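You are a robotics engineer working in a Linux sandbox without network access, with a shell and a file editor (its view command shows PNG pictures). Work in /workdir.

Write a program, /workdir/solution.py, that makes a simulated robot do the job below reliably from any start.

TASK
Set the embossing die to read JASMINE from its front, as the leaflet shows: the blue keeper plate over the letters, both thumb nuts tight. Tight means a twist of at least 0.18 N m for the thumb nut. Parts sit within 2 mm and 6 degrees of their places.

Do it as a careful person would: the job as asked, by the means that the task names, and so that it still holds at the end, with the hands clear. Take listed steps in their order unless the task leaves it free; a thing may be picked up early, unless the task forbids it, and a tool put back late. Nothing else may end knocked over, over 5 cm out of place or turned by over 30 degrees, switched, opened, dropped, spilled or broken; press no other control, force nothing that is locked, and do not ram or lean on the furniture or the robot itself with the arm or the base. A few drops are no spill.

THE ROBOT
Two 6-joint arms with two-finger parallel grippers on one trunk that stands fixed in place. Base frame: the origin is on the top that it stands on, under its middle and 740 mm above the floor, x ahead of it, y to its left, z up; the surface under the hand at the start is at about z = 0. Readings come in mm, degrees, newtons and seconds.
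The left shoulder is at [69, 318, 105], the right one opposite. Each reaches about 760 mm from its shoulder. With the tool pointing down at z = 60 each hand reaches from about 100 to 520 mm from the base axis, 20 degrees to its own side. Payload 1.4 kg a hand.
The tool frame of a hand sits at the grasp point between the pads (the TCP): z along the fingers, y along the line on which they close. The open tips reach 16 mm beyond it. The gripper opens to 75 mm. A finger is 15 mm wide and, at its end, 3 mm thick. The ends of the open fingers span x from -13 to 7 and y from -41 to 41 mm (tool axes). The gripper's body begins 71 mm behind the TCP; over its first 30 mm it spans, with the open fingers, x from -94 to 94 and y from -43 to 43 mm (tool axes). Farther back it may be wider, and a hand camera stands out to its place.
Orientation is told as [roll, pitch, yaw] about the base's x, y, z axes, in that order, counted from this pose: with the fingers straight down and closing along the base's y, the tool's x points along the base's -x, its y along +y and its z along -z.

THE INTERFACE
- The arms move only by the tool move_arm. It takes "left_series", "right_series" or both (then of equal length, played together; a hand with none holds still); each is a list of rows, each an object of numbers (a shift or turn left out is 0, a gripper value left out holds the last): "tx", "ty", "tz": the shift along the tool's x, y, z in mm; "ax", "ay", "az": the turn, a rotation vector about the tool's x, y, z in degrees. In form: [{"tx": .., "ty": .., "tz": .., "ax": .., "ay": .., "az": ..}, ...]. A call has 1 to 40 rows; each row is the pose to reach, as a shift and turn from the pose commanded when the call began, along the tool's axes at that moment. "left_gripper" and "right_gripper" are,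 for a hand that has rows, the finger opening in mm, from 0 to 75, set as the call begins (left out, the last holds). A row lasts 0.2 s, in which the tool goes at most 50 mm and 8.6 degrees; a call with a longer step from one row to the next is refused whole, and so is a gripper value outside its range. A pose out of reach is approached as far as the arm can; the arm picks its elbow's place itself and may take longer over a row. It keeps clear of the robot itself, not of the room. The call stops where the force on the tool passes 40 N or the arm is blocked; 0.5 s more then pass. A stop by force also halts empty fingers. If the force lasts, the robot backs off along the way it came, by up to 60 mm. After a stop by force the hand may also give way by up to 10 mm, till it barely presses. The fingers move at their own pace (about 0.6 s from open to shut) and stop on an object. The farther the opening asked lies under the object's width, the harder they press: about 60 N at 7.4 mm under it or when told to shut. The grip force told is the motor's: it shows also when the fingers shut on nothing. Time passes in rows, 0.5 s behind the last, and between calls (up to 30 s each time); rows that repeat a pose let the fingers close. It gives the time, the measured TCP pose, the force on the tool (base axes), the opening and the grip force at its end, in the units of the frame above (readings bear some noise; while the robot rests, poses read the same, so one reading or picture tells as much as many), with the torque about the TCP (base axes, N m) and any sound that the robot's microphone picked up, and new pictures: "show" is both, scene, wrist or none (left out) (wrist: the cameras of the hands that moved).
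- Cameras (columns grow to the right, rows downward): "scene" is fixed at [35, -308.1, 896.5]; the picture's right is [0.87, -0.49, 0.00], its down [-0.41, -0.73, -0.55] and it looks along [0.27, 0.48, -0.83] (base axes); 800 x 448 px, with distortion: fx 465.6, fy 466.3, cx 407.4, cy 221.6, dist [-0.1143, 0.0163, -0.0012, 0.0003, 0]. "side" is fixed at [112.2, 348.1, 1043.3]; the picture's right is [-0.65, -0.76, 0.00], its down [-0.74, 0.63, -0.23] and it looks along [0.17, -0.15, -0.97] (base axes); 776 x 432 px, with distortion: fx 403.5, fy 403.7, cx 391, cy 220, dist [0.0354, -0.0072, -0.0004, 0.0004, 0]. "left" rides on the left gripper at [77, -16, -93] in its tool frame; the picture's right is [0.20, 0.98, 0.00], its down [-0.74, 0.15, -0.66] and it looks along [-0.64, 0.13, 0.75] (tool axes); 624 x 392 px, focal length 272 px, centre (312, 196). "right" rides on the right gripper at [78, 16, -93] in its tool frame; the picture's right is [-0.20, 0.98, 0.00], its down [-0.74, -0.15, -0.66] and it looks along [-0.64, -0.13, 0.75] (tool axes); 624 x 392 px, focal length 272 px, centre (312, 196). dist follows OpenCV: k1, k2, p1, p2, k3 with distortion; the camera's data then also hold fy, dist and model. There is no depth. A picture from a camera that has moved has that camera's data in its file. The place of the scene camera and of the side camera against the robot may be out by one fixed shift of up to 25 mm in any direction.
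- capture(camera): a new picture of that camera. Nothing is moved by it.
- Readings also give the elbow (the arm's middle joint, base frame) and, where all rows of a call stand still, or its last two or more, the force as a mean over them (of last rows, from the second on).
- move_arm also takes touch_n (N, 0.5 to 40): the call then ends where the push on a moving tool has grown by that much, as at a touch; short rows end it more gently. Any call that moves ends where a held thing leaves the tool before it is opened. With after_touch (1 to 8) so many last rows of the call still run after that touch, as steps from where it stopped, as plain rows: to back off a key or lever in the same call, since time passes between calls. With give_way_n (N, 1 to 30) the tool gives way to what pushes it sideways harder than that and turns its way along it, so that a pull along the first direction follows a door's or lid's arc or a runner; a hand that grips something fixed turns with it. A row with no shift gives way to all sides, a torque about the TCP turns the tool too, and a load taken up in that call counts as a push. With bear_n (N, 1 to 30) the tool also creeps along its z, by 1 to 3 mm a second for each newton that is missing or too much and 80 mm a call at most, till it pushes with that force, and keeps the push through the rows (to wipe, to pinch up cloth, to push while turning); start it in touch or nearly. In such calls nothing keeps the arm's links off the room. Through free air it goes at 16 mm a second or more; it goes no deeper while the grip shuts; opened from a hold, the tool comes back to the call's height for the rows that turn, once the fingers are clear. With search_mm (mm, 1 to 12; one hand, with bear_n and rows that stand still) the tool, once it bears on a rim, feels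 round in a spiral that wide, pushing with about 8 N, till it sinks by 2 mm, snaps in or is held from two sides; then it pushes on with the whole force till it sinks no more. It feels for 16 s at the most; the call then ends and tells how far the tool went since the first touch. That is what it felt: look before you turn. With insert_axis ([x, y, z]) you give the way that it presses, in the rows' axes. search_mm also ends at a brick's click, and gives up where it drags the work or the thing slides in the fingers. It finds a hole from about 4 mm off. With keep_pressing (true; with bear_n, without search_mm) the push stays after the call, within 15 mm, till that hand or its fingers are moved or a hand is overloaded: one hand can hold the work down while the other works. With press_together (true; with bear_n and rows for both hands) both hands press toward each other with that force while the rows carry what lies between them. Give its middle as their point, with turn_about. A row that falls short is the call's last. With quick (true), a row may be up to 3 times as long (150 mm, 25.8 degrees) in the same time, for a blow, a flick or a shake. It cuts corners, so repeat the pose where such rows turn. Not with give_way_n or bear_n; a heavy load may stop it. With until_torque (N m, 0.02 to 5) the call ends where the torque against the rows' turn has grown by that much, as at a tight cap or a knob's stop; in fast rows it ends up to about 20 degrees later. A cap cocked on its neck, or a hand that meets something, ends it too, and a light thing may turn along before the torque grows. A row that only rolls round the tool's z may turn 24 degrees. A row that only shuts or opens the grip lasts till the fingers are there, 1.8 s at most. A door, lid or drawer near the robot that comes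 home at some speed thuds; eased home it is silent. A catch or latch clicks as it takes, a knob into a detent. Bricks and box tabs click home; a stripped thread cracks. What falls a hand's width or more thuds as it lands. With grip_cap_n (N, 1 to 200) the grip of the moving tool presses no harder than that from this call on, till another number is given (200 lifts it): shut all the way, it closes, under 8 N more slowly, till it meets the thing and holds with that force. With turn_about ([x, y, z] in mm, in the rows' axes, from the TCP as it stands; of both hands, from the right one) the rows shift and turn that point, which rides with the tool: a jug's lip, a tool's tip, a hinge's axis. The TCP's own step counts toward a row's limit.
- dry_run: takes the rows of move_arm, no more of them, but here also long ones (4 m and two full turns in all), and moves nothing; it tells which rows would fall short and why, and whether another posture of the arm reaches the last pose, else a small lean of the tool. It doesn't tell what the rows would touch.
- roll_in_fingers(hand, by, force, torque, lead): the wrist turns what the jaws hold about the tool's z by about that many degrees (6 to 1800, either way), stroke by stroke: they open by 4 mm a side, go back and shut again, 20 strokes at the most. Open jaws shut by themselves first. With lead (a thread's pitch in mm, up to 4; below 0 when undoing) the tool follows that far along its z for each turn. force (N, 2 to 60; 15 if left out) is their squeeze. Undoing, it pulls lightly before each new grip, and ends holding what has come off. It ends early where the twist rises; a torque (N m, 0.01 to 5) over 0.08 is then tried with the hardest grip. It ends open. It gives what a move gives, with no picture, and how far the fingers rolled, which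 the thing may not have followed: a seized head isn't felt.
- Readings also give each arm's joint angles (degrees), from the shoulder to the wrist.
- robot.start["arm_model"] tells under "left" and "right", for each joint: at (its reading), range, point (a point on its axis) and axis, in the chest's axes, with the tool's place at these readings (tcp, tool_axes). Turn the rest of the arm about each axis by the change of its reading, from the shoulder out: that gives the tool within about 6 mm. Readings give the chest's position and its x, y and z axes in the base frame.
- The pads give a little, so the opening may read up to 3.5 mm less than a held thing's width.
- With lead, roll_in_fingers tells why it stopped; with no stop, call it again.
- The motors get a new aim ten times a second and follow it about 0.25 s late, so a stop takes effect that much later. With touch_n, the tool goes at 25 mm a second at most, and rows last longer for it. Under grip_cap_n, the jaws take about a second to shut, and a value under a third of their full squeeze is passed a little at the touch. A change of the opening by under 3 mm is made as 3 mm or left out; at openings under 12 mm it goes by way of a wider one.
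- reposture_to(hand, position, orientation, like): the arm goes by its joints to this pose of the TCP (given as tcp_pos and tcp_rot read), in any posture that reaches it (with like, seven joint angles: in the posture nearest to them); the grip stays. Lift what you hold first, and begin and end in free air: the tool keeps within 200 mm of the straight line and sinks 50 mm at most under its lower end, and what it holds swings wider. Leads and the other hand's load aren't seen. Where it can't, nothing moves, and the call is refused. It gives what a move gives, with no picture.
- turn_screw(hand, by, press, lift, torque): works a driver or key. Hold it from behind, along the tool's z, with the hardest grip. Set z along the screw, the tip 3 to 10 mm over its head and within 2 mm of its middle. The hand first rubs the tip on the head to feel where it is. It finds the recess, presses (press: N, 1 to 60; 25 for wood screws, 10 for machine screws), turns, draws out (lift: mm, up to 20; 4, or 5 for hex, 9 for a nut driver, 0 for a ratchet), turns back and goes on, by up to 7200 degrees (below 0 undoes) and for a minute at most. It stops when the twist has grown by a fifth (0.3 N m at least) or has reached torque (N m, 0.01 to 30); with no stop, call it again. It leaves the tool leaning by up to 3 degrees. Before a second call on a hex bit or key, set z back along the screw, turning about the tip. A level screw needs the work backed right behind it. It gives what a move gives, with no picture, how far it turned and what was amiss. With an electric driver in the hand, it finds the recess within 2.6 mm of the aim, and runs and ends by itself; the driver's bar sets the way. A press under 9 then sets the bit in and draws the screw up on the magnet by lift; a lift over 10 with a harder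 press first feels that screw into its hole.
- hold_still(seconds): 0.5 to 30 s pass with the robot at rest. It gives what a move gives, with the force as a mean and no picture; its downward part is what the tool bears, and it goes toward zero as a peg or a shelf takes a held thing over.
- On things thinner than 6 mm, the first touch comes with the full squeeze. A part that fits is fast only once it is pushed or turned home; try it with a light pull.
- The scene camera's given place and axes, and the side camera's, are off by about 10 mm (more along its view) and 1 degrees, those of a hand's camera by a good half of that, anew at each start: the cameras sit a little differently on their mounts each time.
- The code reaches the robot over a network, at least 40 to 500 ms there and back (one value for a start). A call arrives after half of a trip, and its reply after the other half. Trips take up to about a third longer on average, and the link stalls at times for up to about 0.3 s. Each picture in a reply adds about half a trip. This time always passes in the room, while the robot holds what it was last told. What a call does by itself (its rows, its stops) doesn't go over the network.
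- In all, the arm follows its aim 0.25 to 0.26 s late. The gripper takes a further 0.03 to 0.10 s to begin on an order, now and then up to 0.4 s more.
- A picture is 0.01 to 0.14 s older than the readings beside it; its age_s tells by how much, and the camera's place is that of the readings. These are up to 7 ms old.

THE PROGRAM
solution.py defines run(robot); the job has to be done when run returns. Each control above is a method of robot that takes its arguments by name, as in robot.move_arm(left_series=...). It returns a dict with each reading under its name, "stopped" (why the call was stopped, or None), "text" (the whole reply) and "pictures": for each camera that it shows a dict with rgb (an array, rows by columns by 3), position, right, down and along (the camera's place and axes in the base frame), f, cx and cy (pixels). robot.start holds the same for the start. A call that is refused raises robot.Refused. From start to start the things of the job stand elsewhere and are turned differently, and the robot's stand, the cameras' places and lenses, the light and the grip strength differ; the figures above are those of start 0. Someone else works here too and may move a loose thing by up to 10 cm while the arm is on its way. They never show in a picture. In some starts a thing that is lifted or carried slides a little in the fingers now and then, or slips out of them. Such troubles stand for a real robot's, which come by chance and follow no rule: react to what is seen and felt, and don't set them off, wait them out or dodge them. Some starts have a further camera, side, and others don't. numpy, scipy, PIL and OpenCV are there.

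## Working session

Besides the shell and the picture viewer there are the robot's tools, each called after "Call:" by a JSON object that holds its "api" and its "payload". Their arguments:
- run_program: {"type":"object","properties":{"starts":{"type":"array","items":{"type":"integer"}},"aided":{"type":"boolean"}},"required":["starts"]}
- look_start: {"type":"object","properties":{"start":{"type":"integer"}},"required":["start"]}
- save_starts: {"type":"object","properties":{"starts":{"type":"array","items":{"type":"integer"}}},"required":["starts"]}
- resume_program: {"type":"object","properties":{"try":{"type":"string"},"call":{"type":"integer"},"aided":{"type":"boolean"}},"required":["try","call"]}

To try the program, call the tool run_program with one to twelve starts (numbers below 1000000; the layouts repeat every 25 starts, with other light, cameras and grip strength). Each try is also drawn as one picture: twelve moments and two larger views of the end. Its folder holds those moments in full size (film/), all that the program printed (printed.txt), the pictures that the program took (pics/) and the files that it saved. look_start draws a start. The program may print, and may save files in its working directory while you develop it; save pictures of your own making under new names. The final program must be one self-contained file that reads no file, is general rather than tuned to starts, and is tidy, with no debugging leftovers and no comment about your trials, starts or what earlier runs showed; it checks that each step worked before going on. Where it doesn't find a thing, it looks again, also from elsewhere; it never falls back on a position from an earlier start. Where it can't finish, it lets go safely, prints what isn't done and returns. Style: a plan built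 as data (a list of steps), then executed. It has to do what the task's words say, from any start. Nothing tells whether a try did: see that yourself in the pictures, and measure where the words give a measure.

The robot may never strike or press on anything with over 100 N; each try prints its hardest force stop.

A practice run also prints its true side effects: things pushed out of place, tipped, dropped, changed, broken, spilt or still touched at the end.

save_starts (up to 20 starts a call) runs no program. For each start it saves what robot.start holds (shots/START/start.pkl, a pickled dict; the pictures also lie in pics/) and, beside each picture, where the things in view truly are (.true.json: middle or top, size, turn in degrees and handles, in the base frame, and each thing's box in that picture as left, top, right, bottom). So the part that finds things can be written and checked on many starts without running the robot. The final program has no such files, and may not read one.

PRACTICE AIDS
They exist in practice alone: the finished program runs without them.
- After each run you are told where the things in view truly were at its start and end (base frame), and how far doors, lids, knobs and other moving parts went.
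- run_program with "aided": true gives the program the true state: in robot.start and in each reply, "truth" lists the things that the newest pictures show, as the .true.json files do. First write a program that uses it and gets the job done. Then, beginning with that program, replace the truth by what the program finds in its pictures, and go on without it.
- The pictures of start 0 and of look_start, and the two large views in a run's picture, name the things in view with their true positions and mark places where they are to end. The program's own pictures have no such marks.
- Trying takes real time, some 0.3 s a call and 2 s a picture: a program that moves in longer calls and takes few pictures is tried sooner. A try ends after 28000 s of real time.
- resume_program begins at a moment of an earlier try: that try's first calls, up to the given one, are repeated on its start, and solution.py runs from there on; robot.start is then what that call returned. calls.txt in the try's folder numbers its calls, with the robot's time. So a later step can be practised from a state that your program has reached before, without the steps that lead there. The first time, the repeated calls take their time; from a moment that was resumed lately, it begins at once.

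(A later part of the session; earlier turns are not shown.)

```bash
cd /workdir; cat src/36_fingers.py src/40_room.py src/60_grasp.py
```

```text
# A finger: tool axes, y counted outward from its pad.
FINGER_OUTER = np.array([(6.64, 2.81, 14.13), (6.87, 5.53, -2.5), (7.54, 6.8, -12.32), (8.39, 22.75, -52.81)])
FINGER_BACK = np.array([(1.06, 0, 16.45), (-4.84, 0, 16.2), (-17.47, 0, 2.12), (-38.35, 1.29, -21.89),
                        (-53.33, 2.24, -38.79)])
FINGER_FRONT = np.array([(7.13, 0, 14.15), (8.11, 0.08, -0.23), (0.79, 1.27, -29.58), (0.38, 2.69, -58.04)])
FINGER_TIP = np.array([5.91, 1.0, 16.23])


def finger_shape(eye, view):
    parts = []
    for side in (-1, 1):
        inner = FINGER_BACK if side * eye[1] < view.opening / 2 else FINGER_FRONT
        samples = np.vstack([edge(a, b, (0, way, 0), step=2.0) for line, way in ((FINGER_OUTER, 1), (inner, -1))
                             for a, b in zip(line, line[1:])] + [[*FINGER_TIP, 0, 1, 0, -0.6, 0, 0.8, LIGHT, 3]])
        samples[:, 1] += view.opening / 2
        samples[:, [1, 4, 7]] *= side
        parts.append(samples)
    return np.vstack(parts)


def mask_fingers(view, mount, opening):
    """Strike the gripper's own pixels from a hand camera's view."""
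    base = [(x, y, -66) for x in (9, -90) for y in (2, 24)]
    finger = np.vstack([FINGER_OUTER, FINGER_BACK, FINGER_FRONT, FINGER_TIP, base]) + (0, opening / 2, 0)
    body = [(x, y, z) for x in (-94, 14) for y in (-50, 50) for z in (-64, -95)]
    covered = np.zeros(view.clear.shape, np.uint8)
    for points in (finger, finger * (1, -1, 1), body):
        hull = cv2.convexHull(np.rint(view.pixels(apply(inverse(mount), points))).astype(np.int32))
        cv2.fillConvexPoly(covered, hull, 1)
    view.clear = 1 - cv2.dilate(covered, np.ones((7, 7), np.uint8)).astype(np.float32)
    view.clear[[0, 1, -2, -1]] = view.clear[:, [0, 1, -2, -1]] = 0


def find_mount(views, told):
    """The hand camera's true place on the tool, from the outline of the fingers."""
    across, along = np.arange(-22, 23, 1.5), np.arange(-30, 31, 3)
    shifts = np.stack(np.meshgrid(across, across, along), -1).reshape(-1, 3)
    score = 0
    for view in views[:2]:
        samples = placed(finger_shape(told[:3, 3], view)[::2], inverse(told))
        light = np.log(view.soft.mean(2) + 10)
        outside, inside = (view.sample(light, view.pixels(samples[:, :3] + s * samples[:, 6:9] + shifts[:, None]))
                           for s in (1.5, -1.5))
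        score = score + np.clip(outside - inside, -0.5, 0.5).sum(1)
    for view in views:
        view.camera = told
    lever = np.eye(6)
    lever[:3, 3:] = np.radians(np.cross(np.eye(3), told[:3, 3]).T)
    prior = lever.T @ np.diag(1 / np.array([10, 10, 10, 0.6, 0.6, 0.6]) ** 2) @ lever
    result = fit(views, finger_shape, pose(told[:3, :3] @ shifts[np.argmax(score)]), prior, (7, 6, 5, 4, 3, 2, 2))
    return inverse(result.pose) @ told, result.share


# ---------------------------------------------------------------- the things on the bench, and room to move

SOLIDS = {
    "die": [(-126, 126, -32, 32, -DIE_TOP, 0), (-148, 148, -16, 16, -DIE_TOP, -10)]
           + [(x - 4, x + 4, -4, 4, 0, STUD_HEIGHT) for x in STUDS],
    "tray": [(-140, 140, -68, 68, 0, 4)] + [(-140, 140, y - 3, y + 3, 0, 14) for y in (-65, 65)]
            + [(x - 3, x + 3, -68, 68, 0, 14) for x in (-137, 137)],
    "block": [(-8, 8, -12, 12, 0, 8.3), (-8, 8, -9, 9, 7, 29)],
    "rest": [(-91, 91, -7, 7, 0, 14)] + [(x - 6, x + 6, -36, 36, 0, 14) for x in (-85, 85)],
    "plate": [(-124, 124, -24, 24, 0, PLATE_TOP)],
    "nut": [(-13.5, 13.5, -13.5, 13.5, 0, NUT_TOP)],
    "leaflet": [(-210, 210, 0.49 * z - 64, 127 - 0.2 * z, z, z + 19) for z in range(0, 266, 19)],
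    "pole": [(-42, 42, -42, 42, 0, 75), (-22, 22, -22, 22, 0, 900)],
}
# Balls (x, y, z, radius) that cover a finger, y counted outward from its pad, and the rest of the hand.
FINGER_BALLS = np.array([(x, y, z, r) for xs, y, z, r in (
    ((4.5, -3), 1.5, 14.3, 2), ((4, -4, -11), 2.3, 6, 3), ((3, -8, -19), 3, -4, 4), ((2, -13, -27), 4, -15, 5.5),
    ((0, -19, -37), 7, -28, 8), ((-3, -26, -48), 10, -43, 11), ((-5, -30, -56, -80), 11, -60, 14)) for x in xs])
HAND_BALLS = np.array([(x, y, -82, 13) for x in (-77, -53, -29, -5) for y in (-35, 35)]
                      + [(x, y, -98, 27) for x in (-66, -20) for y in (-16, 16)]
                      + [(-44, 0, -130, 42), (-44, 0, -170, 45), (25, 0, -108, 20), (52, 0, -106, 20)]
                      + [(84, y, -95, 11.5) for y in (-20, 0, 20)] + [(72, y, -108, 19) for y in (-15, 15)], float)
LINK_BALLS = [(1, (0, 0, z), 52) for z in (0, 66, 132, 198)] + [(2, (0, 0, 0), 58)] \
    + [(2, (x, 0, 60), 50) for x in (45, 95, 145, 195, 245)] + [(3, (60, 0, 0), 52)]


class Thing:
    """Something on the bench. Its margin tells how far off its pose may be."""

    def __init__(self, kind, where, margin=0.0, letter=None):
        self.kind, self.pose, self.margin, self.letter = kind, where, margin, letter
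        self.seat = None  # its place on the die, once it is there

    def __str__(self):
        return f"letter {self.letter or 'block'}" if self.kind == "block" else self.kind

    def balls(self):
        """Balls that cover the thing while it is carried."""
        if self.kind == "plate":
            return np.array([(x, y, 4, 6) for x in np.linspace(-119, 119, 13) for y in (-19, 19)])
        return np.array([(0, 0, 9, 13.0), (0, 0, 19 if self.kind == "block" else 9, 12)])

    def distance(self, points):
        boxes = np.array(SOLIDS[self.kind], float).reshape(-1, 3, 2)
        outside = np.abs(apply(inverse(self.pose), points)[..., None, :] - boxes.mean(2)) - np.ptp(boxes, axis=2) / 2
        distances = np.linalg.norm(np.maximum(outside, 0), axis=-1) + np.minimum(outside.max(-1), 0)
        return distances.min(-1) - self.margin

    def shape(self, held=False):
        if self.kind == "block":
            return block_shape(self.letter, ANY if held else LIGHT)
        return {"die": die_shape, "plate": plate_shape, "nut": nut_shape}[self.kind]

    def hides(self, points, eye):
        local = inverse(self.pose)
        return behind_boxes(apply(local, points), apply(local, eye), SOLIDS[self.kind], 0.5)


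def arm_balls(links, tools, opening, extra=()):
    """Centres and radii of balls that cover an arm; extra balls ride with its tool."""
    finger = FINGER_BALLS + (0, opening / 2, 0, 0)
    hand = np.vstack([finger, finger * (1, -1, 1, 1), HAND_BALLS, *extra])
    centres = [apply(tools, hand[:, :3])] + [apply(links[k], at)[:, None] for k, at, _ in LINK_BALLS]
    return np.concatenate(centres, 1), np.r_[hand[:, 3], [radius for _, _, radius in LINK_BALLS]]


def clearance(centres, radii, things, others=None, wary=0.0, enough=60.0):
    """For each set of balls: how far it keeps from the bench top, the things and other balls; wary swells the things."""
    free = np.minimum(centres[..., 2] - radii, enough)
    for thing in things:
        extent = norm(np.abs(np.reshape(SOLIDS[thing.kind], (-1, 3, 2))).max((0, 2))) + thing.margin + enough
        near = np.linalg.norm(centres - thing.pose[:3, 3], axis=-1) - radii < extent
        if near.any():
            free[near] = np.minimum(free[near], thing.distance(centres[near]) - radii[np.nonzero(near)[1]] - wary)
    for centre, radius in zip(*others) if others else ():
        free = np.minimum(free, np.linalg.norm(centres - centre, axis=-1) - radii - radius)
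    return free.min(1)


def between(a, b, step):
    return np.linspace(a, b, int(np.abs(b - a).max() / step) + 2)


def shortest_way(nodes, passable):
    """The cheapest chain of passable joint-space legs from the first node to the last, or None."""
    costs = np.linalg.norm((nodes[:, None] - nodes) * (1, 1, 0.8, 0.5, 0.4, 0.25), axis=-1) + 4
    checked = set()
    for _ in range(400):
        total, before = dijkstra(costs, indices=0, return_predecessors=True)
        if not np.isfinite(total[-1]):
            return None
        chain = [len(nodes) - 1]
        while chain[0]:
            chain.insert(0, before[chain[0]])
        for leg in zip(chain, chain[1:]):
            if leg not in checked and not passable(nodes[leg[0]], nodes[leg[1]]):
                costs[leg] = np.inf
                break
            checked.add(leg)
        else:
            return nodes[chain]
    return None


# ---------------------------------------------------------------- ways to hold the parts

TIP = np.array([0.5, 0.0, 16.3])
WIDTHS = {"block": 18.0, "plate": 48.0, "nut": 28.4}
RIM_TILT, RIM_OPENING = 66.0, 22.0


def facing(yaw, tilt):
    """Tool axes with the fingers pointing down, and by tilt toward the direction yaw."""
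    return rot((0, 0, yaw)) @ rot((0, -tilt, 0)) @ TOOL_DOWN


def pinch(yaw, tilt, ahead, height, at=(0, 0, 0)):
    """The tool's pose with its tip so far ahead of a point and so high above it."""
    axes = facing(yaw, tilt)
    return pose(at + rot((0, 0, yaw)) @ (ahead, 0, height) - axes @ TIP, axes)


def nut_pinch(yaw, tilt):
    return pinch(yaw, tilt, 0.13 * tilt - 2, 6.5 + 0.03 * tilt)


def grasps(kind):
    """The tool's poses in the part's own frame, and what each costs."""
    if kind == "block":
        found = [(pinch(yaw, tilt, 0.22 * tilt - 3.4, 14.5 + 0.03 * tilt), abs(tilt - 8) / 25)
                 for yaw in (0, 180) for tilt in (-10, 0, 8, 16, 24, 30, 35, 40, 44, 48, 52)]
    elif kind == "nut":
        found = [(nut_pinch(yaw, tilt), tilt / 25) for yaw in range(0, 360, 15) for tilt in (0, 10, 20, 28, 34, 40, 45)]
    else:
        found = [(pinch(yaw, tilt, 0.08 * tilt - 1, 2 + 0.08 * tilt), tilt / 25)
                 for yaw in (0, 180) for tilt in (0, 8, 16, 24, 30, 35, 40, 44)]
    return np.array([grasp for grasp, _ in found]), np.array([cost for _, cost in found])


def fetching_grasps(kind):
    """Grasps that serve only to bring a part nearer: across a block, or with one finger under a rim
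    and the other on top, where the hand lies nearly flat and reaches farthest."""
    if kind == "block":
        tools = [pinch(yaw, tilt, 0.22 * tilt - 3.4, 14.5 + 0.03 * tilt) for yaw in (90, 270) for tilt in range(0, 51, 10)]
        return np.array(tools), np.tile(np.arange(6) * 0.4, 2)
    if kind == "nut":
        found = [(yaw, rot((0, 0, yaw)) @ (-9.5, 0, 3.5), 3) for yaw in range(0, 360, 5)]
    else:
        found = [(end + turn, rot((0, 0, end)) @ (-108, -0.3 * turn, -9), 3 + abs(turn) / 30)
                 for end in (0, 180) for turn in range(-50, 51, 10)]
    tools = [pinch(yaw, RIM_TILT, 0, 0, lower_tip - RIM_OPENING / 2 * facing(yaw, RIM_TILT)[:, 0])
             @ pose(axes=rot((0, 0, roll))) for yaw, lower_tip, _ in found for roll in (-90, 90)]
    return np.array(tools), np.repeat([cost for _, _, cost in found], 2)


def by_rim(tools):
    return np.abs(tools[..., 2, 1]) > 0.6


def above(tools, height):
    """The poses from which these grasps are reached; a rim is reached from behind."""
    return shifted(tools, height * UP - 20 * by_rim(tools)[..., None] * tools[..., :3, 2] * (1, 1, 0))


def awkwardness(hand, tools, opening=None, ignore=(), lift=35.0, wary=0.0):
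    """How awkward it is to work at each of these tool poses and above it; infinite where it cannot be done.
    Without an opening, only the joints count."""
    joints = hand.aim(np.stack([tools, above(tools, lift)]).reshape(2, -1, 4, 4))
    leeway = hand.leeway(joints).min(0)
    room = np.where(leeway > 2, 9.0, -1.0)
    if opening is not None and (leeway > 2).any():
        room[leeway > 2] = hand.room(joints[0, leeway > 2], opening, ignore=ignore, alone=True, wary=wary) + 1
    cost = np.where(room >= 0, 5 / np.maximum(leeway, 2) + 1 / (np.maximum(room, 0) + 0.7), np.inf)
    return cost.reshape(tools.shape[:-2])


def between_pads(hold, kind):
    """The part's pose in the tool's frame once the pads have centred it and squared it up."""
    axis = np.argmax(np.abs(hold[1, :3]))
    normal, pivot = hold[:3, axis] * np.sign(hold[1, axis]), apply(inverse(hold), TIP)
    pivot[axis] = {"block": 15.0, "plate": 4.0, "nut": 12.0}[kind] * (axis == 2)
    if kind == "nut" and axis < 2:
        normal, pivot = (0, 1, 0) - hold[1, 2] * hold[:3, 2], np.array([0, 0, 12.0])
    axes = rot(np.degrees(np.cross(normal, (0, 1, 0)))) @ hold[:3, :3]
    return pose(apply(hold, pivot) * (1, 0, 1) - axes @ pivot, axes)


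def vantages(hand, point, distances, steepness=0.3):
    """Tool poses from which the hand's camera has the point in view, best first, with their costs."""
    spots = [apply(hand.mount, distance * np.array(ray))
             for distance in distances for ray in ((0, -0.24, 0.97), (0, 0, 1))]
    axes = np.array([facing(yaw, tilt) for yaw in range(0, 360, 15) for tilt in (-15, 0, 12, 24, 36, 46)])
    tools = np.concatenate([pose(point - axes @ spot, axes) for spot in spots])
    joints, eyes = hand.aim(tools), (tools @ hand.mount)[:, :3, 3]
    leeway, away = hand.leeway(joints), np.linalg.norm(eyes - point, axis=1)
    steep = (eyes[:, 2] - point[2]) / away
    keep = (leeway > 5) & (steep > steepness) & (tools[:, 2, 3] > 65)
    if keep.any():
        keep[keep] = hand.room(joints[keep], 75, alone=True) > 10 + 7 * hand.doubt
    for thing in hand.things:
        if thing.kind in ("leaflet", "pole") and keep.any():
            keep[keep] = ~thing.hides(eyes[keep], point)
    costs = (4 / leeway + 2.5 * (1 - steep) + away / 150 + np.abs(joints - hand.joints).max(1) / 200)[keep]
    return tools[keep][np.argsort(costs)], np.sort(costs)
```

```bash
cd /workdir; cat src/50_hand.py
```

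```text
# ---------------------------------------------------------------- one arm and its hand

# What is wrong with an arm's readings: six joint offsets, six sags, six plays,
# an offset of the tool, and a shift of the base.
ERROR_MEAN = np.r_[np.zeros(12), -0.2, np.zeros(14)]
ERROR_SPREAD = np.array([1.5, 1.5, 2, 3.5, 3, 2.5, 0.01, 0.6, 0.6, 0.8, 0.8, 0.4,
                         0.15, 0.1, 0.1, 0.1, 0.15, 0.15, 1.2, 1.2, 1.5, 0.5, 0.5, 0.5, 5, 5, 0.5])
LAG = np.array([0.2, 0.7, 0.5, 0.45, 0.3, 0.4])  # how far friction keeps the joints behind their command
TREMOR = np.array([0.3, 0.7, -0.7, 0.55, 0.4, 0.5])  # a shake of the joints that just overcomes it
STIFFNESS = np.array([80, 80, 80, 10, 10, 10]) * np.radians(1000)  # N mm a degree
WEIGHTS = {"block": 0.4, "nut": 0.7, "plate": 3.0}


class Trouble(Exception):
    """A step did not go as it should."""


def levers(side, joints, point=(0, 0, 0)):
    """The torque on each joint from a unit weight at a point of the tool."""
    links = link_poses(side, joints)
    return np.stack([(apply(link, axis) - link[..., :3, 3]) * np.cross(UP, apply(links[-1], point) - link[..., :3, 3])
                     for link, axis in zip(links, joint_layout(side)[1])], -2).sum(-1)


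def joint_errors(side, joints, errors, push=0.0):
    return errors[..., :6] + errors[..., 6:12] * levers(side, joints) / 300 + errors[..., 12:18] * push


def true_tool(side, joints, errors, push=0.0):
    tool = link_poses(side, joints + joint_errors(side, joints, errors, push))[-1] @ nudge(errors[..., 18:24])
    return shifted(tool, errors[..., 24:])


def camera_of(picture):
    return pose(picture["position"], Rotation.from_matrix(
        np.array([picture[k] for k in ("right", "down", "along")]).T).as_matrix())


class Hand:
    """Moves an arm in true poses, and keeps track of its readings, its command and what it holds."""

    def __init__(self, robot, side, things):
        self.robot, self.side, self.things = robot, side, things
        self.other, self.load, self.hold = None, None, None
        self.parked, self.doubt = False, 4.0  # doubt: by how many degrees the tool may be misread
        self.errors, self.command, self.anchored, self.opening = ERROR_MEAN, None, False, 75.0
        self.note(robot.start)
        self.command = self.reading
        self.mount = self.told_mount = inverse(self.reading) @ camera_of(robot.start["pictures"][side])
        self.goal = self.tool

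    def note(self, reply):
        def told(name):
            return reply[f"{self.side}_{name}"]
        self.reply, self.width, self.force = reply, told("gripper_width"), np.array(told("wrist_force"))
        self.torque = np.array(told("wrist_torque"))
        axes = Rotation.from_euler("xyz", told("tcp_rot"), degrees=True).as_matrix() @ TOOL_DOWN
        self.reading = pose(told("tcp_pos"), axes)
        self.joints = solve_joints(self.side, self.reading)
        if not np.isfinite(self.joints).all():
            self.joints = np.delete(np.array(told("joint angles"), float), 2)
        self.push = np.zeros(6) if self.command is None else np.nan_to_num(
            np.tanh((solve_joints(self.side, self.command) - self.joints) / 0.3))

    @property
    def tool(self):
        return true_tool(self.side, self.joints, self.errors, self.push)

    @property
    def base(self):
        return joint_layout(self.side)[0][0]

    def aim(self, tool):
        """The joint readings at which the tool truly has this pose."""
        joints = solve_joints(self.side, shifted(tool, -self.errors[24:]) @ inverse(nudge(self.errors[18:24])))
        return joints - joint_errors(self.side, joints - self.errors[:6], self.errors)

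    # -------- what is possible

    def balls(self, joints, opening=None, load=None):
        thing, hold = load or (self.load, self.hold)
        extra = [np.c_[apply(hold, thing.balls()[:, :3]), thing.balls()[:, 3]]] if thing else []
        joints = np.atleast_2d(joints)
        return arm_balls(link_poses(self.side, joints + self.errors[:6]), true_tool(self.side, joints, self.errors),
                         self.width if opening is None else opening, extra)

    def room(self, joints, opening=None, load=None, ignore=(), alone=False, wary=0.0):
        """How far the arm keeps from everything, in each of these postures; alone leaves the other arm out."""
        centres, radii = self.other.balls(self.other.joints)
        others = None if alone else (centres[0][radii > 18], radii[radii > 18] + 25)
        things = [thing for thing in self.things if thing not in (self.load, self.other.load, *ignore)]
        return clearance(*self.balls(joints, opening, load), things, others, wary)

    def leeway(self, joints):
        """How many degrees each posture keeps from the ends of the joints' ranges and from a straight elbow."""
        limits = JOINT_LIMITS + np.array([0, 0, 17, 0, 8, 0])[:, None] * (1, 0) - np.eye(6)[4][:, None] * (0, 8)
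        return np.nan_to_num(np.minimum(joints - limits[:, 0], limits[:, 1] - joints).min(-1), nan=-99)

    def way_to(self, goal):
        """Postures that lead from the present one to the goal without coming close to anything."""
        ends = np.array([self.joints, goal])
        tools, rooms = true_tool(self.side, ends, self.errors), self.room(ends)

        def passable(a, b):
            postures = between(a, b, 1.2)
            away = np.linalg.norm(link_poses(self.side, postures)[-1][:, None, :3, 3]
                                  - link_poses(self.side, ends)[-1][:, :3, 3], axis=-1)
            return (self.room(postures) >= np.minimum((rooms - 1.5 + 0.12 * away).min(1), 22)).all()

        if passable(*ends):
            return ends
        nodes = []
        for tool, joints in zip(tools, ends):
            inward = (self.base - tool[:3, 3]) * (1, 1, 0)
            steps = [up * UP + back * inward / norm(inward) for up in (30, 70, 140, 230) for back in (0, 60, 140)]
            steps += [shift + 30 * UP for shift in grid((-70, 0, 70), (-70, 0, 70), 0)]
            nodes += list(self.aim(shifted(tool, steps)))
            nodes += [(joints[0], *bend, 90, joints[5]) for bend in ((-25, 135, 60), (-10, 90, 70), (15, 55, 70))]
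        nodes = np.vstack([nodes, np.random.default_rng(0).uniform(
            (ends[:, 0].min() - 25, -35, 45, 0, 70, -90), (ends[:, 0].max() + 25, 45, 145, 85, 110, 90), (60, 6))])
        nodes = nodes[self.leeway(nodes) > 2]
        way = shortest_way(np.vstack([ends[0], nodes[self.room(nodes) > 0], goal]), passable)
        if way is None:
            raise Trouble(f"the {self.side} arm finds no free way")
        return way

    # -------- moving

    def play(self, poses, opening=None, may_stop=False, **options):
        """Run rows through these poses, which are given as the arm reads them."""
        if opening is not None:
            self.opening = options[f"{self.side}_gripper"] = float(opening)
        ends = np.concatenate([self.command[None], poses])
        parts = (np.linalg.norm(gap(ends[:-1], ends[1:]).reshape(-1, 2, 3), axis=2) / (48, 8.3)).max(1) // 1 + 1
        poses = [moved(a, gap(a, b) * (k + 1) / n) for a, b, n in zip(ends, ends[1:], parts) for k in range(int(n))]
        for first in range(0, len(poses), 40):
            part = np.array(poses[first:first + 40])
            steps = inverse(self.command) @ part
            rows = [dict(zip(("tx", "ty", "tz", "ax", "ay", "az"), row))
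                    for row in np.c_[steps[:, :3, 3], rot_vector(steps)].tolist()]
            reply = self.robot.move_arm(**{f"{self.side}_series": rows}, **options)
            self.command = part[-1]
            self.note(reply)
            if reply["stopped"] or "bear_n" in options:
                self.command, self.anchored, self.goal = self.reading, False, self.tool
                if reply["stopped"] and not may_stop:
                    raise Trouble(f"the {self.side} arm was stopped: {reply['stopped']}")
                return reply["stopped"]
        return None

    def anchor(self):
        """In free air: command the pose that is read, so that the command is known again."""
        if not self.anchored:
            angles = Rotation.from_matrix(self.reading[:3, :3] @ TOOL_DOWN).as_euler("xyz", degrees=True)
            self.command = self.reading
            self.note(self.robot.reposture_to(hand=self.side, position=self.reading[:3, 3].tolist(),
                                              orientation=angles.tolist(), like=self.reply[f"{self.side}_joint angles"]))
            self.anchored = True

    def drive(self, postures, press=0.0, **options):
        """One row for each posture, commanded so that the soft joints bear the load and press down with press."""
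        if self.load:
            postures = postures - WEIGHTS[self.load.kind] * levers(self.side, postures, self.hold[:3, 3]) / STIFFNESS
        postures = postures + press * levers(self.side, postures, TIP) / STIFFNESS
        return self.play(link_poses(self.side, postures)[-1], **options)

    def follow(self, postures, step=30.0, **options):
        """Move through postures, with rows of at most step mm that start and end gently and lead the friction."""
        postures = np.vstack([between(a, b, 0.5)[:-1] for a, b in zip(postures, postures[1:])] + [postures[-1]])
        poses = link_poses(self.side, postures)[-1]
        gaps = gap(poses[:-1], poses[1:])
        length = np.r_[0, np.cumsum(np.maximum.reduce([
            np.linalg.norm(gaps[:, :3], axis=1) / step, np.linalg.norm(gaps[:, 3:], axis=1) / 7,
            np.abs(np.diff(postures, axis=0)).max(1) / 8]))]
        count = int(length[-1]) + 2
        marks = np.clip((np.arange(count + 1) - 0.5) / (count - 1), 0, 1) * length[-1]
        rows = np.stack([np.interp(marks, length, postures[:, k]) for k in range(6)], 1)
        leads = itertools.accumulate(np.diff(rows, axis=0), lambda lead, change: np.clip(lead + 4 * change, -LAG, LAG),
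                                     initial=np.zeros(6))
        return self.drive(rows[1:] + np.array(list(leads))[1:], **options)

    def travel(self, tool, parking=False, **options):
        """Move the tool to a pose by a free way, with the other arm parked."""
        goal = self.aim(tool)
        if self.leeway(goal) < 0:
            raise Trouble(f"the {self.side} arm cannot reach that far")
        if not parking:
            self.other.park()
        self.anchor()
        self.goal, self.parked = tool, False
        self.follow(self.way_to(goal), 25.0 if self.load else 40.0, **options)

    def park(self):
        """Draw the arm back to its own side."""
        if not self.parked:
            postures = np.array([(-swing, -18, 108, 65, 90, 0) for swing in (50, 70, 90, 110)], float)
            best = postures[np.argmax(self.room(postures, 75, alone=True))]
            self.travel(true_tool(self.side, best, self.errors), parking=True)
            self.parked = True

    def line(self, start, end, count):
        postures = self.aim(moved(start, np.linspace(0, 1, count + 1)[:, None] * gap(start, end)))
        if self.leeway(postures[1:]).min() < -1.5:
            raise Trouble(f"the {self.side} arm cannot reach that far")
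        return np.where(np.isfinite(postures), postures, self.joints)

    def glide(self, tool, step=10.0, **options):
        """Move the tool in a straight line."""
        postures = self.line(self.tool, tool, int(norm(gap(self.tool, tool)) / 8) + 1)
        self.goal = tool
        return self.follow(postures, step, **options)

    def settle(self, tool, within=1.0, height=1.5, tries=4):
        """Bring the tool to a pose close by: a dying tremor shakes off the joints' friction."""
        tremor = np.r_[np.linspace(2.4, 0.7, 11) * (-1) ** np.arange(11), 0][:, None] * TREMOR
        aim = tool
        for attempt in range(tries):
            miss = gap(self.tool, tool)
            if norm(miss[:2]) < within and abs(miss[2]) < height and norm(miss[3:]) < within:
                break
            aim = moved(aim, 0.8 * miss) if attempt else aim
            self.drive(self.line(self.tool, aim, 1)[-1] + tremor)
        self.goal = tool

    def grip(self, opening, **options):
        self.play([self.command] * 2, opening, **options)

    def look(self):
        self.play([self.command], show="wrist")
        view = View(self.reply["pictures"][self.side], self.tool @ self.mount)
        view.opening = self.width
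        mask_fingers(view, self.mount, self.width)
        return view

    def learn_mount(self):
        """Find the camera's place on the tool, from the fingers nearly shut and open."""
        views = []
        for opening in (16, 75):
            self.grip(opening)
            views.insert(0, self.look())
            views[0].clear[:] = 1
        mount, share = find_mount(views, self.told_mount)
        self.mount = mount if share > 0.4 else self.told_mount.copy()


class Calibration:
    """Learns the arms' errors from sightings of things that lie level at a known height, and of the fixed die."""

    def __init__(self, hands):
        self.hands, self.sightings, self.die = hands, [], None

    def add(self, hand, found, height, is_die=False):
        if sum(s[0] is hand and s[3] == is_die and norm(s[1] - hand.joints) < 6 for s in self.sightings) >= 2:
            return
        lever = np.eye(6)
        lever[:3, 3:] = np.radians(np.cross(np.eye(3), found.pose[:3, 3] - hand.tool[:3, 3]).T)
        spread = 6 * np.linalg.inv(found.information + np.eye(6) / 400) \
            + lever @ np.diag(np.array([0.5, 0.5, 0.6, 0.2, 0.2, 0.2]) ** 2) @ lever.T
        if not is_die:
            spread += np.diag([1e6, 1e6, 0, 0, 0, 1e6])
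        elif self.die is None:
            self.die = np.r_[found.pose[:2, 3], yaw_of(found.pose)]
        self.sightings.append((hand, hand.joints, hand.push, is_die, inverse(hand.tool) @ found.pose,
                               flat(*found.pose[:2, 3], height, yaw_of(found.pose)),
                               np.linalg.inv(np.linalg.cholesky(spread))))
        self.solve()

    def turn_die(self):
        """The die turns out to stand the other way round."""
        half_turn = flat(0, 0, 0, 180)
        self.die[2] += 180
        self.sightings = [(*s[:4], s[4] @ half_turn, s[5] @ half_turn, s[6]) for s in self.sightings]

    def misses(self, errors, dies):
        result = []
        for k, hand in enumerate(self.hands):
            own = [s[1:] for s in self.sightings if s[0] is hand]
            if own:
                joints, push, is_die, seen, level, weight = map(np.array, zip(*own))
                seen = true_tool(hand.side, joints, errors[:, k, None], push) @ seen
                result.append((weight @ gap(np.where(is_die[:, None, None], dies, level), seen)[..., None])[..., 0])
        return np.concatenate(result, 1)

    def solve(self):
        state = np.r_[self.hands[0].errors, self.hands[1].errors, np.zeros(3) if self.die is None else self.die]
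        mean, prior = np.r_[ERROR_MEAN, ERROR_MEAN, state[-3:]], np.r_[ERROR_SPREAD, ERROR_SPREAD, [1e3] * 3] ** -2.0
        for turn in range(4):
            states = state + np.vstack([0 * state, 0.01 * np.eye(len(state))])
            misses = self.misses(states[:, :-3].reshape(len(states), 2, -1),
                                 flat(states[:, -3], states[:, -2], DIE_TOP, states[:, -1])[:, None])
            trust = np.repeat(1 / (1 + (misses[0] ** 2).sum(1) / (12 if turn else 400)), 6)
            slopes = (misses[1:] - misses[0]).reshape(len(state), -1) * 100
            state = state + np.linalg.solve((slopes * trust) @ slopes.T + np.diag(prior),
                                            prior * (mean - state) - slopes @ (trust * misses[0].ravel()))
        self.hands[0].errors, self.hands[1].errors = state[:-3].reshape(2, -1)
        self.die = None if self.die is None else state[-3:]
```

```bash
cd /workdir; cat src/70_bench.py
```

```text
# ---------------------------------------------------------------- finding out what lies where

WORD, SYMMETRIC = "JASMINE", "SINO"
REACHED = (np.array([330.0, 100.0]), (560, 620))  # the middle and the half size of the part of the bench that is searched
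ALL_YAWS = {"die": np.arange(0, 180, 4), "tray": np.arange(0, 180, 4), "plate": np.arange(0, 180, 4), "nut": [0],
            "block": [0, 45, 90, 135]}


def levelled(where, level):
    return flat(*where[:2, 3], level, yaw_of(where))


def best_fit(view, shape, guesses, spread, reaches, hidden=None):
    return max((fit([view], shape, guess, spread, reaches, hidden) for guess in guesses), key=Fit.merit)


def closed_die_shape(eye, view):
    samples = die_shape(eye, view)
    return np.vstack([samples[~behind_boxes(samples[:, :3], eye, PLATE_BOXES, 0.3)], plate_shape(eye, view)])


class Bench:
    """The things on the bench and the arms that look for them."""

    def __init__(self, robot):
        self.robot, self.things = robot, [Thing("pole", pose())]
        self.hands = left, right = [Hand(robot, side, self.things) for side in SIDES]
        left.other, right.other = right, left
        self.calibration = Calibration(self.hands)
        self.views = {name: self.without_arms(View(picture))
                      for name, picture in robot.start["pictures"].items() if name not in SIDES}
        self.glimpses, self.close_views, self.faces = [], [], {}

    def all(self, kind):
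        return [thing for thing in self.things if thing.kind == kind]

    def block(self, letter):
        return next((block for block in self.all("block") if block.letter == letter), None)

    @property
    def die(self):
        return self.all("die")[0]

    # -------- the fixed cameras

    def without_arms(self, view):
        for hand in self.hands:
            centres, radii = hand.balls(hand.joints)
            centres = apply(inverse(view.camera), centres[0])
            for pixel, size in zip(view.pixels(centres), view.focal[0] * (radii + 8) / np.maximum(centres[:, 2], 100)):
                cv2.circle(view.clear, (int(pixel[0]), int(pixel[1])), int(size), 0, -1)
        return view

    def refresh_views(self):
        for hand in self.hands:
            hand.park()
        for name, view in self.views.items():
            self.views[name] = self.without_arms(View(self.robot.capture(camera=name)["pictures"][name], view.camera))

    def candidates(self, kind, count=1):
        """The likeliest places [(score, pose, camera)] of a kind of thing."""
        centre, span = np.r_[REACHED[0], LEVELS[kind][0]], REACHED[1]
        step = 2.5 if kind in ("nut", "block") else 5
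        found = [(score, where, name) for name, view in self.views.items()
                 for score, where in search([view], PATTERNS[kind], centre, span, step, ALL_YAWS[kind], count)]
        return sorted(found, key=lambda candidate: -candidate[0])

    def find_leaflet(self, margin):
        """The leaflet stands facing the die."""
        views = [*self.views.values(), *self.close_views]
        found = [search(views, PATTERNS["leaflet"], np.r_[REACHED[0], 0], REACHED[1], 8, yaw + np.arange(0, 30, 3))[0]
                 for yaw in range(0, 360, 30)]
        sights = [apply(inverse(where), self.die.pose[:3, 3]) for _, where in found]
        found = [candidate for candidate, (x, y, _) in zip(found, sights) if -y > 0.6 * abs(x) + 100]
        self.things[:] = [thing for thing in self.things if thing.kind != "leaflet"]
        if found:
            self.things.append(Thing("leaflet", max(found, key=lambda candidate: candidate[0])[1], margin))

    def survey(self):
        """A first, rough place for everything."""
        del self.things[1:]
        for kind in ("die", "tray", "plate"):
            found = self.candidates(kind)
            self.things.append(Thing(kind, found[0][1], 50))
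            self.glimpses += [(self.things[-1], where, name) for _, where, name in found]
        self.find_leaflet(60)

    def correct_cameras(self):
        """Set the fixed cameras right by the things that a hand's camera has found since."""
        ends = np.array([(-110, 0, 0), (110, 0, 0)])
        for name, view in self.views.items():
            pairs = [(apply(seen, ends * np.sign(seen[:3, 0] @ thing.pose[:3, 0])), apply(thing.pose, ends))
                     for thing, seen, camera in self.glimpses if camera == name and not thing.margin]
            pairs = [pair for pair in pairs if np.linalg.norm(pair[0] - pair[1], axis=1).max() < 90]
            if pairs:
                seen, true = np.concatenate(pairs, 1)
                pixels, told = view.project(seen), view.camera

                def misses(step):
                    return np.r_[(view.pixels(apply(inverse(moved(told, step)), true)) - pixels).ravel() / 2,
                                 step / (20, 20, 20, 1, 1, 1)]
                view.camera = moved(told, least_squares(misses, np.zeros(6), loss="soft_l1").x)
        self.glimpses = []

    # -------- the hands' cameras

    def hider(self, *seen):
        """A test for points that lie behind loose things other than those to be seen."""
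        things = [thing for thing in self.things if thing.kind in WIDTHS and thing not in seen and not thing.margin]
        return lambda points, eye: np.any([np.zeros(len(points), bool)]
                                          + [thing.hides(points, eye) for thing in things], 0)

    def level_of(self, kind, where):
        if kind == "block":
            return 4.0 * (self.all("tray")[0].distance(np.r_[where[:2, 3], 2]) <= 0)
        return min(LEVELS[kind], key=lambda z: abs(z - where[2, 3]))

    def learn(self, hand, thing, found):
        """Take a sighting in; gives the thing's pose as this hand has to reckon with it here."""
        seen = inverse(hand.tool) @ found.pose
        level = self.level_of(thing.kind, found.pose)
        self.calibration.add(hand, found, level, thing.kind == "die")
        thing.pose, thing.margin = levelled(hand.tool @ seen, level), 0
        if thing.kind == "plate" and level:
            self.things[:] = [other for other in self.things if other.kind != "rest"]
            self.things.append(Thing("rest", levelled(thing.pose, 0)))
        if thing.kind == "die":
            thing.pose = flat(*self.calibration.die[:2], DIE_TOP, self.calibration.die[2])
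            for part in self.things:
                part.pose = part.pose if part.seat is None else thing.pose @ part.seat
        return hand.tool @ seen

    def see_die(self, hand, view):
        """The die's pose near where it is expected, or None."""
        plates = [plate for plate in self.all("plate") if plate.seat is not None]
        found = fit([view], closed_die_shape if plates else die_shape, self.die.pose, (3, 3, 3, 1, 1, 1),
                    (10, 7, 5, 3.5, 2.5, 2), self.hider(*plates))
        return self.learn(hand, self.die, found) if found.share > 0.5 and found.count > 60 else None

    def spot(self, hand, view, thing, near, span, turn=None):
        """The thing's pose if it shows within span of a place and within turn of its yaw, else None."""
        kind, doubt = thing.kind, hand.doubt
        pattern = PATTERNS[thing.letter or kind]
        yaws = ALL_YAWS[kind] if kind != "block" else np.arange(0, 360, 8)
        if turn is not None and kind != "nut":
            yaws = yaw_of(thing.pose) + np.arange(-turn, turn + 1, 3)
        step = {"block": 0.7, "nut": 1.5}.get(kind, 2.5)
        others = [other.pose[:2, 3] for other in self.all(kind) if other is not thing and not other.margin]
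        places = [(score, where) for level in LEVELS[kind] for score, where in search(
            [view], pattern, np.r_[near[:2], level], span, step, yaws, 1 if span < 30 else 3, 25)
            if score > 0.25 and all(norm(other - where[:2, 3]) > 14 for other in others)]
        if kind == "tray":
            if not places or places[0][0] < 0.6:
                return None
            thing.pose, thing.margin = places[0][1], 0
            return thing.pose
        if kind == "block":
            places = [place for place in places if self.letter_at(view, place[1]) == thing.letter]
        guesses = [levelled(where, self.level_of(kind, where)) for _, where in places]
        if kind != "block" or thing.letter in SYMMETRIC:
            guesses = [where @ flat(0, 0, 0, 180 * (where[:3, 0] @ thing.pose[:3, 0] < 0)) for where in guesses]
        guesses += [thing.pose] * (kind == "die" and not thing.margin)
        if not guesses:
            return None
        if doubt > 2:
            guesses = [shifted(guess, z * UP) for guess in guesses for z in (-12, 0, 12)]
        spread = (15, 15, 3 * doubt, doubt, doubt, 0.1 if kind == "nut" else 4)
        reaches = (6, 5, 3.5, 2.5, 2) if kind == "block" else (14, 10, 8, 7, 5, 3.5, 2.5, 2)
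        found = best_fit(view, thing.shape(), guesses, spread, reaches, self.hider(thing))
        if kind in ("die", "plate"):
            guesses = [found.pose @ pose((x, 0, 0)) for x in (-40, -20, -10, 0, 10, 20, 40)]
            found = best_fit(view, thing.shape(), guesses, spread, reaches[2:], self.hider(thing))
        if found.share < 0.55 or found.count < (25 if kind in ("block", "nut") else 150):
            return None
        return self.learn(hand, thing, found)

    @staticmethod
    def letter_scores(view, where, turns=(0, 180)):
        """For each letter: how well it shows at a place, and its best pose there."""
        yaws = np.add.outer(yaw_of(where) + np.array(turns), (-3, 0, 3)).ravel()
        return {letter: search([view], PATTERNS[letter], where[:3, 3], 4, 0.6, yaws)[0] for letter in STROKES}

    def letter_at(self, view, where):
        scores = self.letter_scores(view, where, (0, 90, 180, 270))
        return max(scores, key=lambda letter: scores[letter][0])

    def read_tray(self):
        """Find the blocks in the tray, and tell which is which."""
        tray, slots = self.all("tray")[0], []
        self.seek(tray)
        for x in (-65, 65):
            hand, view = self.look_at(apply(tray.pose, (x, 0, 30)), (150, 190, 240))
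            if hand is None:
                continue
            for score, where in search([view], PATTERNS["block"], tray.pose[:3, 3] + 4 * UP, 160, 1.5,
                                       [yaw_of(tray.pose)], 16, 24):
                if score > 0.4 and self.level_of("block", where):
                    slots.append(self.letter_scores(view, where))
        slots.sort(key=lambda slot: -max(score for score, _ in slot.values()))
        places = np.array([max(slot.values(), key=lambda found: found[0])[1][:2, 3] for slot in slots])
        slots = [slot for k, slot in enumerate(slots) if (np.linalg.norm(places[:k] - places[k], axis=1) > 18).all()]
        gone = [block.letter for block in self.all("block") if block.seat is not None or block.pose[2, 3] < 1]
        letters = [letter for letter in STROKES if letter not in gone]
        scores = np.array([[slot[letter][0] for letter in letters] for slot in slots]).reshape(-1, len(letters))
        found = {letters[j]: slots[i][letters[j]][1] for i, j in zip(*linear_sum_assignment(-scores ** 3))
                 if scores[i, j] > 0.25}
        upright = sum(where[:3, 0] for letter, where in found.items() if letter not in SYMMETRIC)
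        for letter in letters:
            if letter in found or letter in WORD:
                if self.block(letter) is None:
                    self.things.append(Thing("block", shifted(tray.pose, 4 * UP), letter=letter))
                block = self.block(letter)
                block.pose, block.margin = found.get(letter, block.pose), 0 if letter in found else 1
                if letter in SYMMETRIC and np.dot(block.pose[:3, 0], upright).sum() < 0:
                    block.pose = block.pose @ flat(0, 0, 0, 180)

    def look_at(self, point, distances=(200, 250, 320, 400), hands=None):
        """Bring the best placed hand's camera before a point; gives the hand and its view."""
        options = [(costs[0] + 0.3 * hand.parked + hand.doubt / 3, hand, tools[0])
                   for hand in hands or self.hands if not hand.load
                   for tools, costs in [vantages(hand, point, distances)] if len(tools)]
        if not options:
            return None, None
        _, hand, tool = min(options, key=lambda option: option[0])
        hand.travel(tool, opening=75)
        if hand.mount is hand.told_mount:
            hand.learn_mount()
        return hand, hand.look()

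    def leads(self, thing):
        """Places to look for a thing: where it was, where the fixed cameras suggest, then all over the bench."""
        last = thing.pose[:3, 3].copy()
        yield last
        self.refresh_views()
        known = [other.pose[:2, 3] for other in self.all(thing.kind) if other is not thing and not other.margin]
        yield from [where[:3, 3] for _, where, _ in self.candidates(thing.kind, 3 + len(known))
                    if all(norm(place - where[:2, 3]) > 25 for place in known)][:4]
        yield from sorted(grid(range(-100, 800, 210), range(-420, 700, 210), 0), key=lambda place: norm(place - last))

    def seek(self, thing):
        distances = {"block": (150, 190, 240), "nut": (150, 200, 260, 320, 400)}.get(thing.kind, (250, 300, 350, 420))
        for lead in self.leads(thing):
            hand, view = self.look_at(np.r_[lead[:2], 25], distances)
            if hand and self.spot(hand, view, thing, lead, 130) is not None:
                return hand
        raise Trouble(f"the {thing} is nowhere to be seen")

    def find_again(self, thing):
        """A thing is not where it was; a block may have gone along with its tray."""
        thing.margin = 1
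        if thing.kind == "block" and thing.pose[2, 3] > 1:
            self.read_tray()

    def calibrate(self, hand):
        """Look at the die from postures far apart, which tells the arm's errors."""
        been = []
        for k in range(9):
            spots = [(0, (250, 300, 350))] if len(been) < 2 else [(x, (180, 220, 260)) for x in (-40, 40)]
            tools = np.concatenate([vantages(hand, apply(self.die.pose, (x, 0, 0)), away, 0.45)[0] for x, away in spots])
            ends = apply(inverse(tools @ hand.mount), apply(self.die.pose, [(x, 0, 0) for x in STUDS]))
            tools = tools[(np.abs(ends[..., :2]) < (1, 0.66) * ends[..., 2:]).all((1, 2))]
            if len(been) == 6 or not len(tools):
                break
            apart = np.linalg.norm((hand.aim(tools)[:, None] - np.reshape(been, (-1, 6))) * (1, 1, 1, 1, 1, 0.5), axis=2)
            order = np.argsort(-apart.min(1, initial=1e3), kind="stable")
            hand.travel(tools[order[5 * (k - len(been)) % len(order)]], opening=75)
            if hand.mount is hand.told_mount:
                hand.learn_mount()
            view = hand.look()
            where = self.spot(hand, view, self.die, self.die.pose[:3, 3], 28 if len(been) > 2 else 70, 9)
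            if where is not None:
                been.append(hand.joints)
                self.note_faces(view, inverse(hand.tool @ hand.mount) @ where)
                self.close_views += [view] * (len(been) > 3)
                hand.doubt = (3, 3, 2, 1.5, 1, 1)[len(been) - 1]

    def note_faces(self, view, die):
        """Note how red the middle of each long face of the die looks; die is its pose in the camera's axes."""
        eye = inverse(die)[:3, 3]
        for side in (-1, 1):
            if side * eye[1] - DIE_HALF[1] > 0.2 * norm(eye):
                label = np.array([(x, side * DIE_HALF[1], z) for x in range(-20, 21, 2) for z in range(-17, -6, 2)])
                pixels = view.pixels(apply(die, label))
                if view.sample(view.clear, pixels).mean() > 0.6:
                    self.faces[side] = max(self.faces.get(side, 0), view.sample(view.map("red"), pixels).mean())

    def find_front(self):
        """The front is the long face with the red label."""
        for side in (-1, 1):
            if side not in self.faces and max(self.faces.values(), default=0) < 0.1:
                hand, view = self.look_at(apply(self.die.pose, (0, side * 90, 20)), (160, 210))
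                if hand:
                    self.note_faces(view, inverse(view.camera) @ self.die.pose)
        if not self.faces:
            raise Trouble("the front of the die cannot be seen")
        return max((-1, 1), key=lambda side: self.faces.get(side, 0.1))

    def free_spots(self, thing):
        """Level poses on the bare bench top where a thing can be set down."""
        places = grid(range(-60, 720, 30), range(-400, 660, 30), 0)
        spots = flat(places[:, :1], places[:, 1:2], 0, np.arange(0, 360, 30) + 0 * places[:, :1]).reshape(-1, 4, 4)
        balls = thing.balls()
        centres = apply(spots, balls[:, :3]) + 60 * UP
        others = [Thing(other.kind, shifted(other.pose, 60 * UP), other.margin)
                  for other in self.things if other is not thing]
        around = apply(spots, np.vstack([balls[::3, :3] * (1, 1, 0) + step for step in grid((-22, 22), (-22, 22), 0)]))
        bare = np.max([view.looks("table", around) for view in self.views.values()], 0)
        return spots[(clearance(centres, balls[:, 3], others) > 24) & (bare.mean(1) > 0.7)]
```

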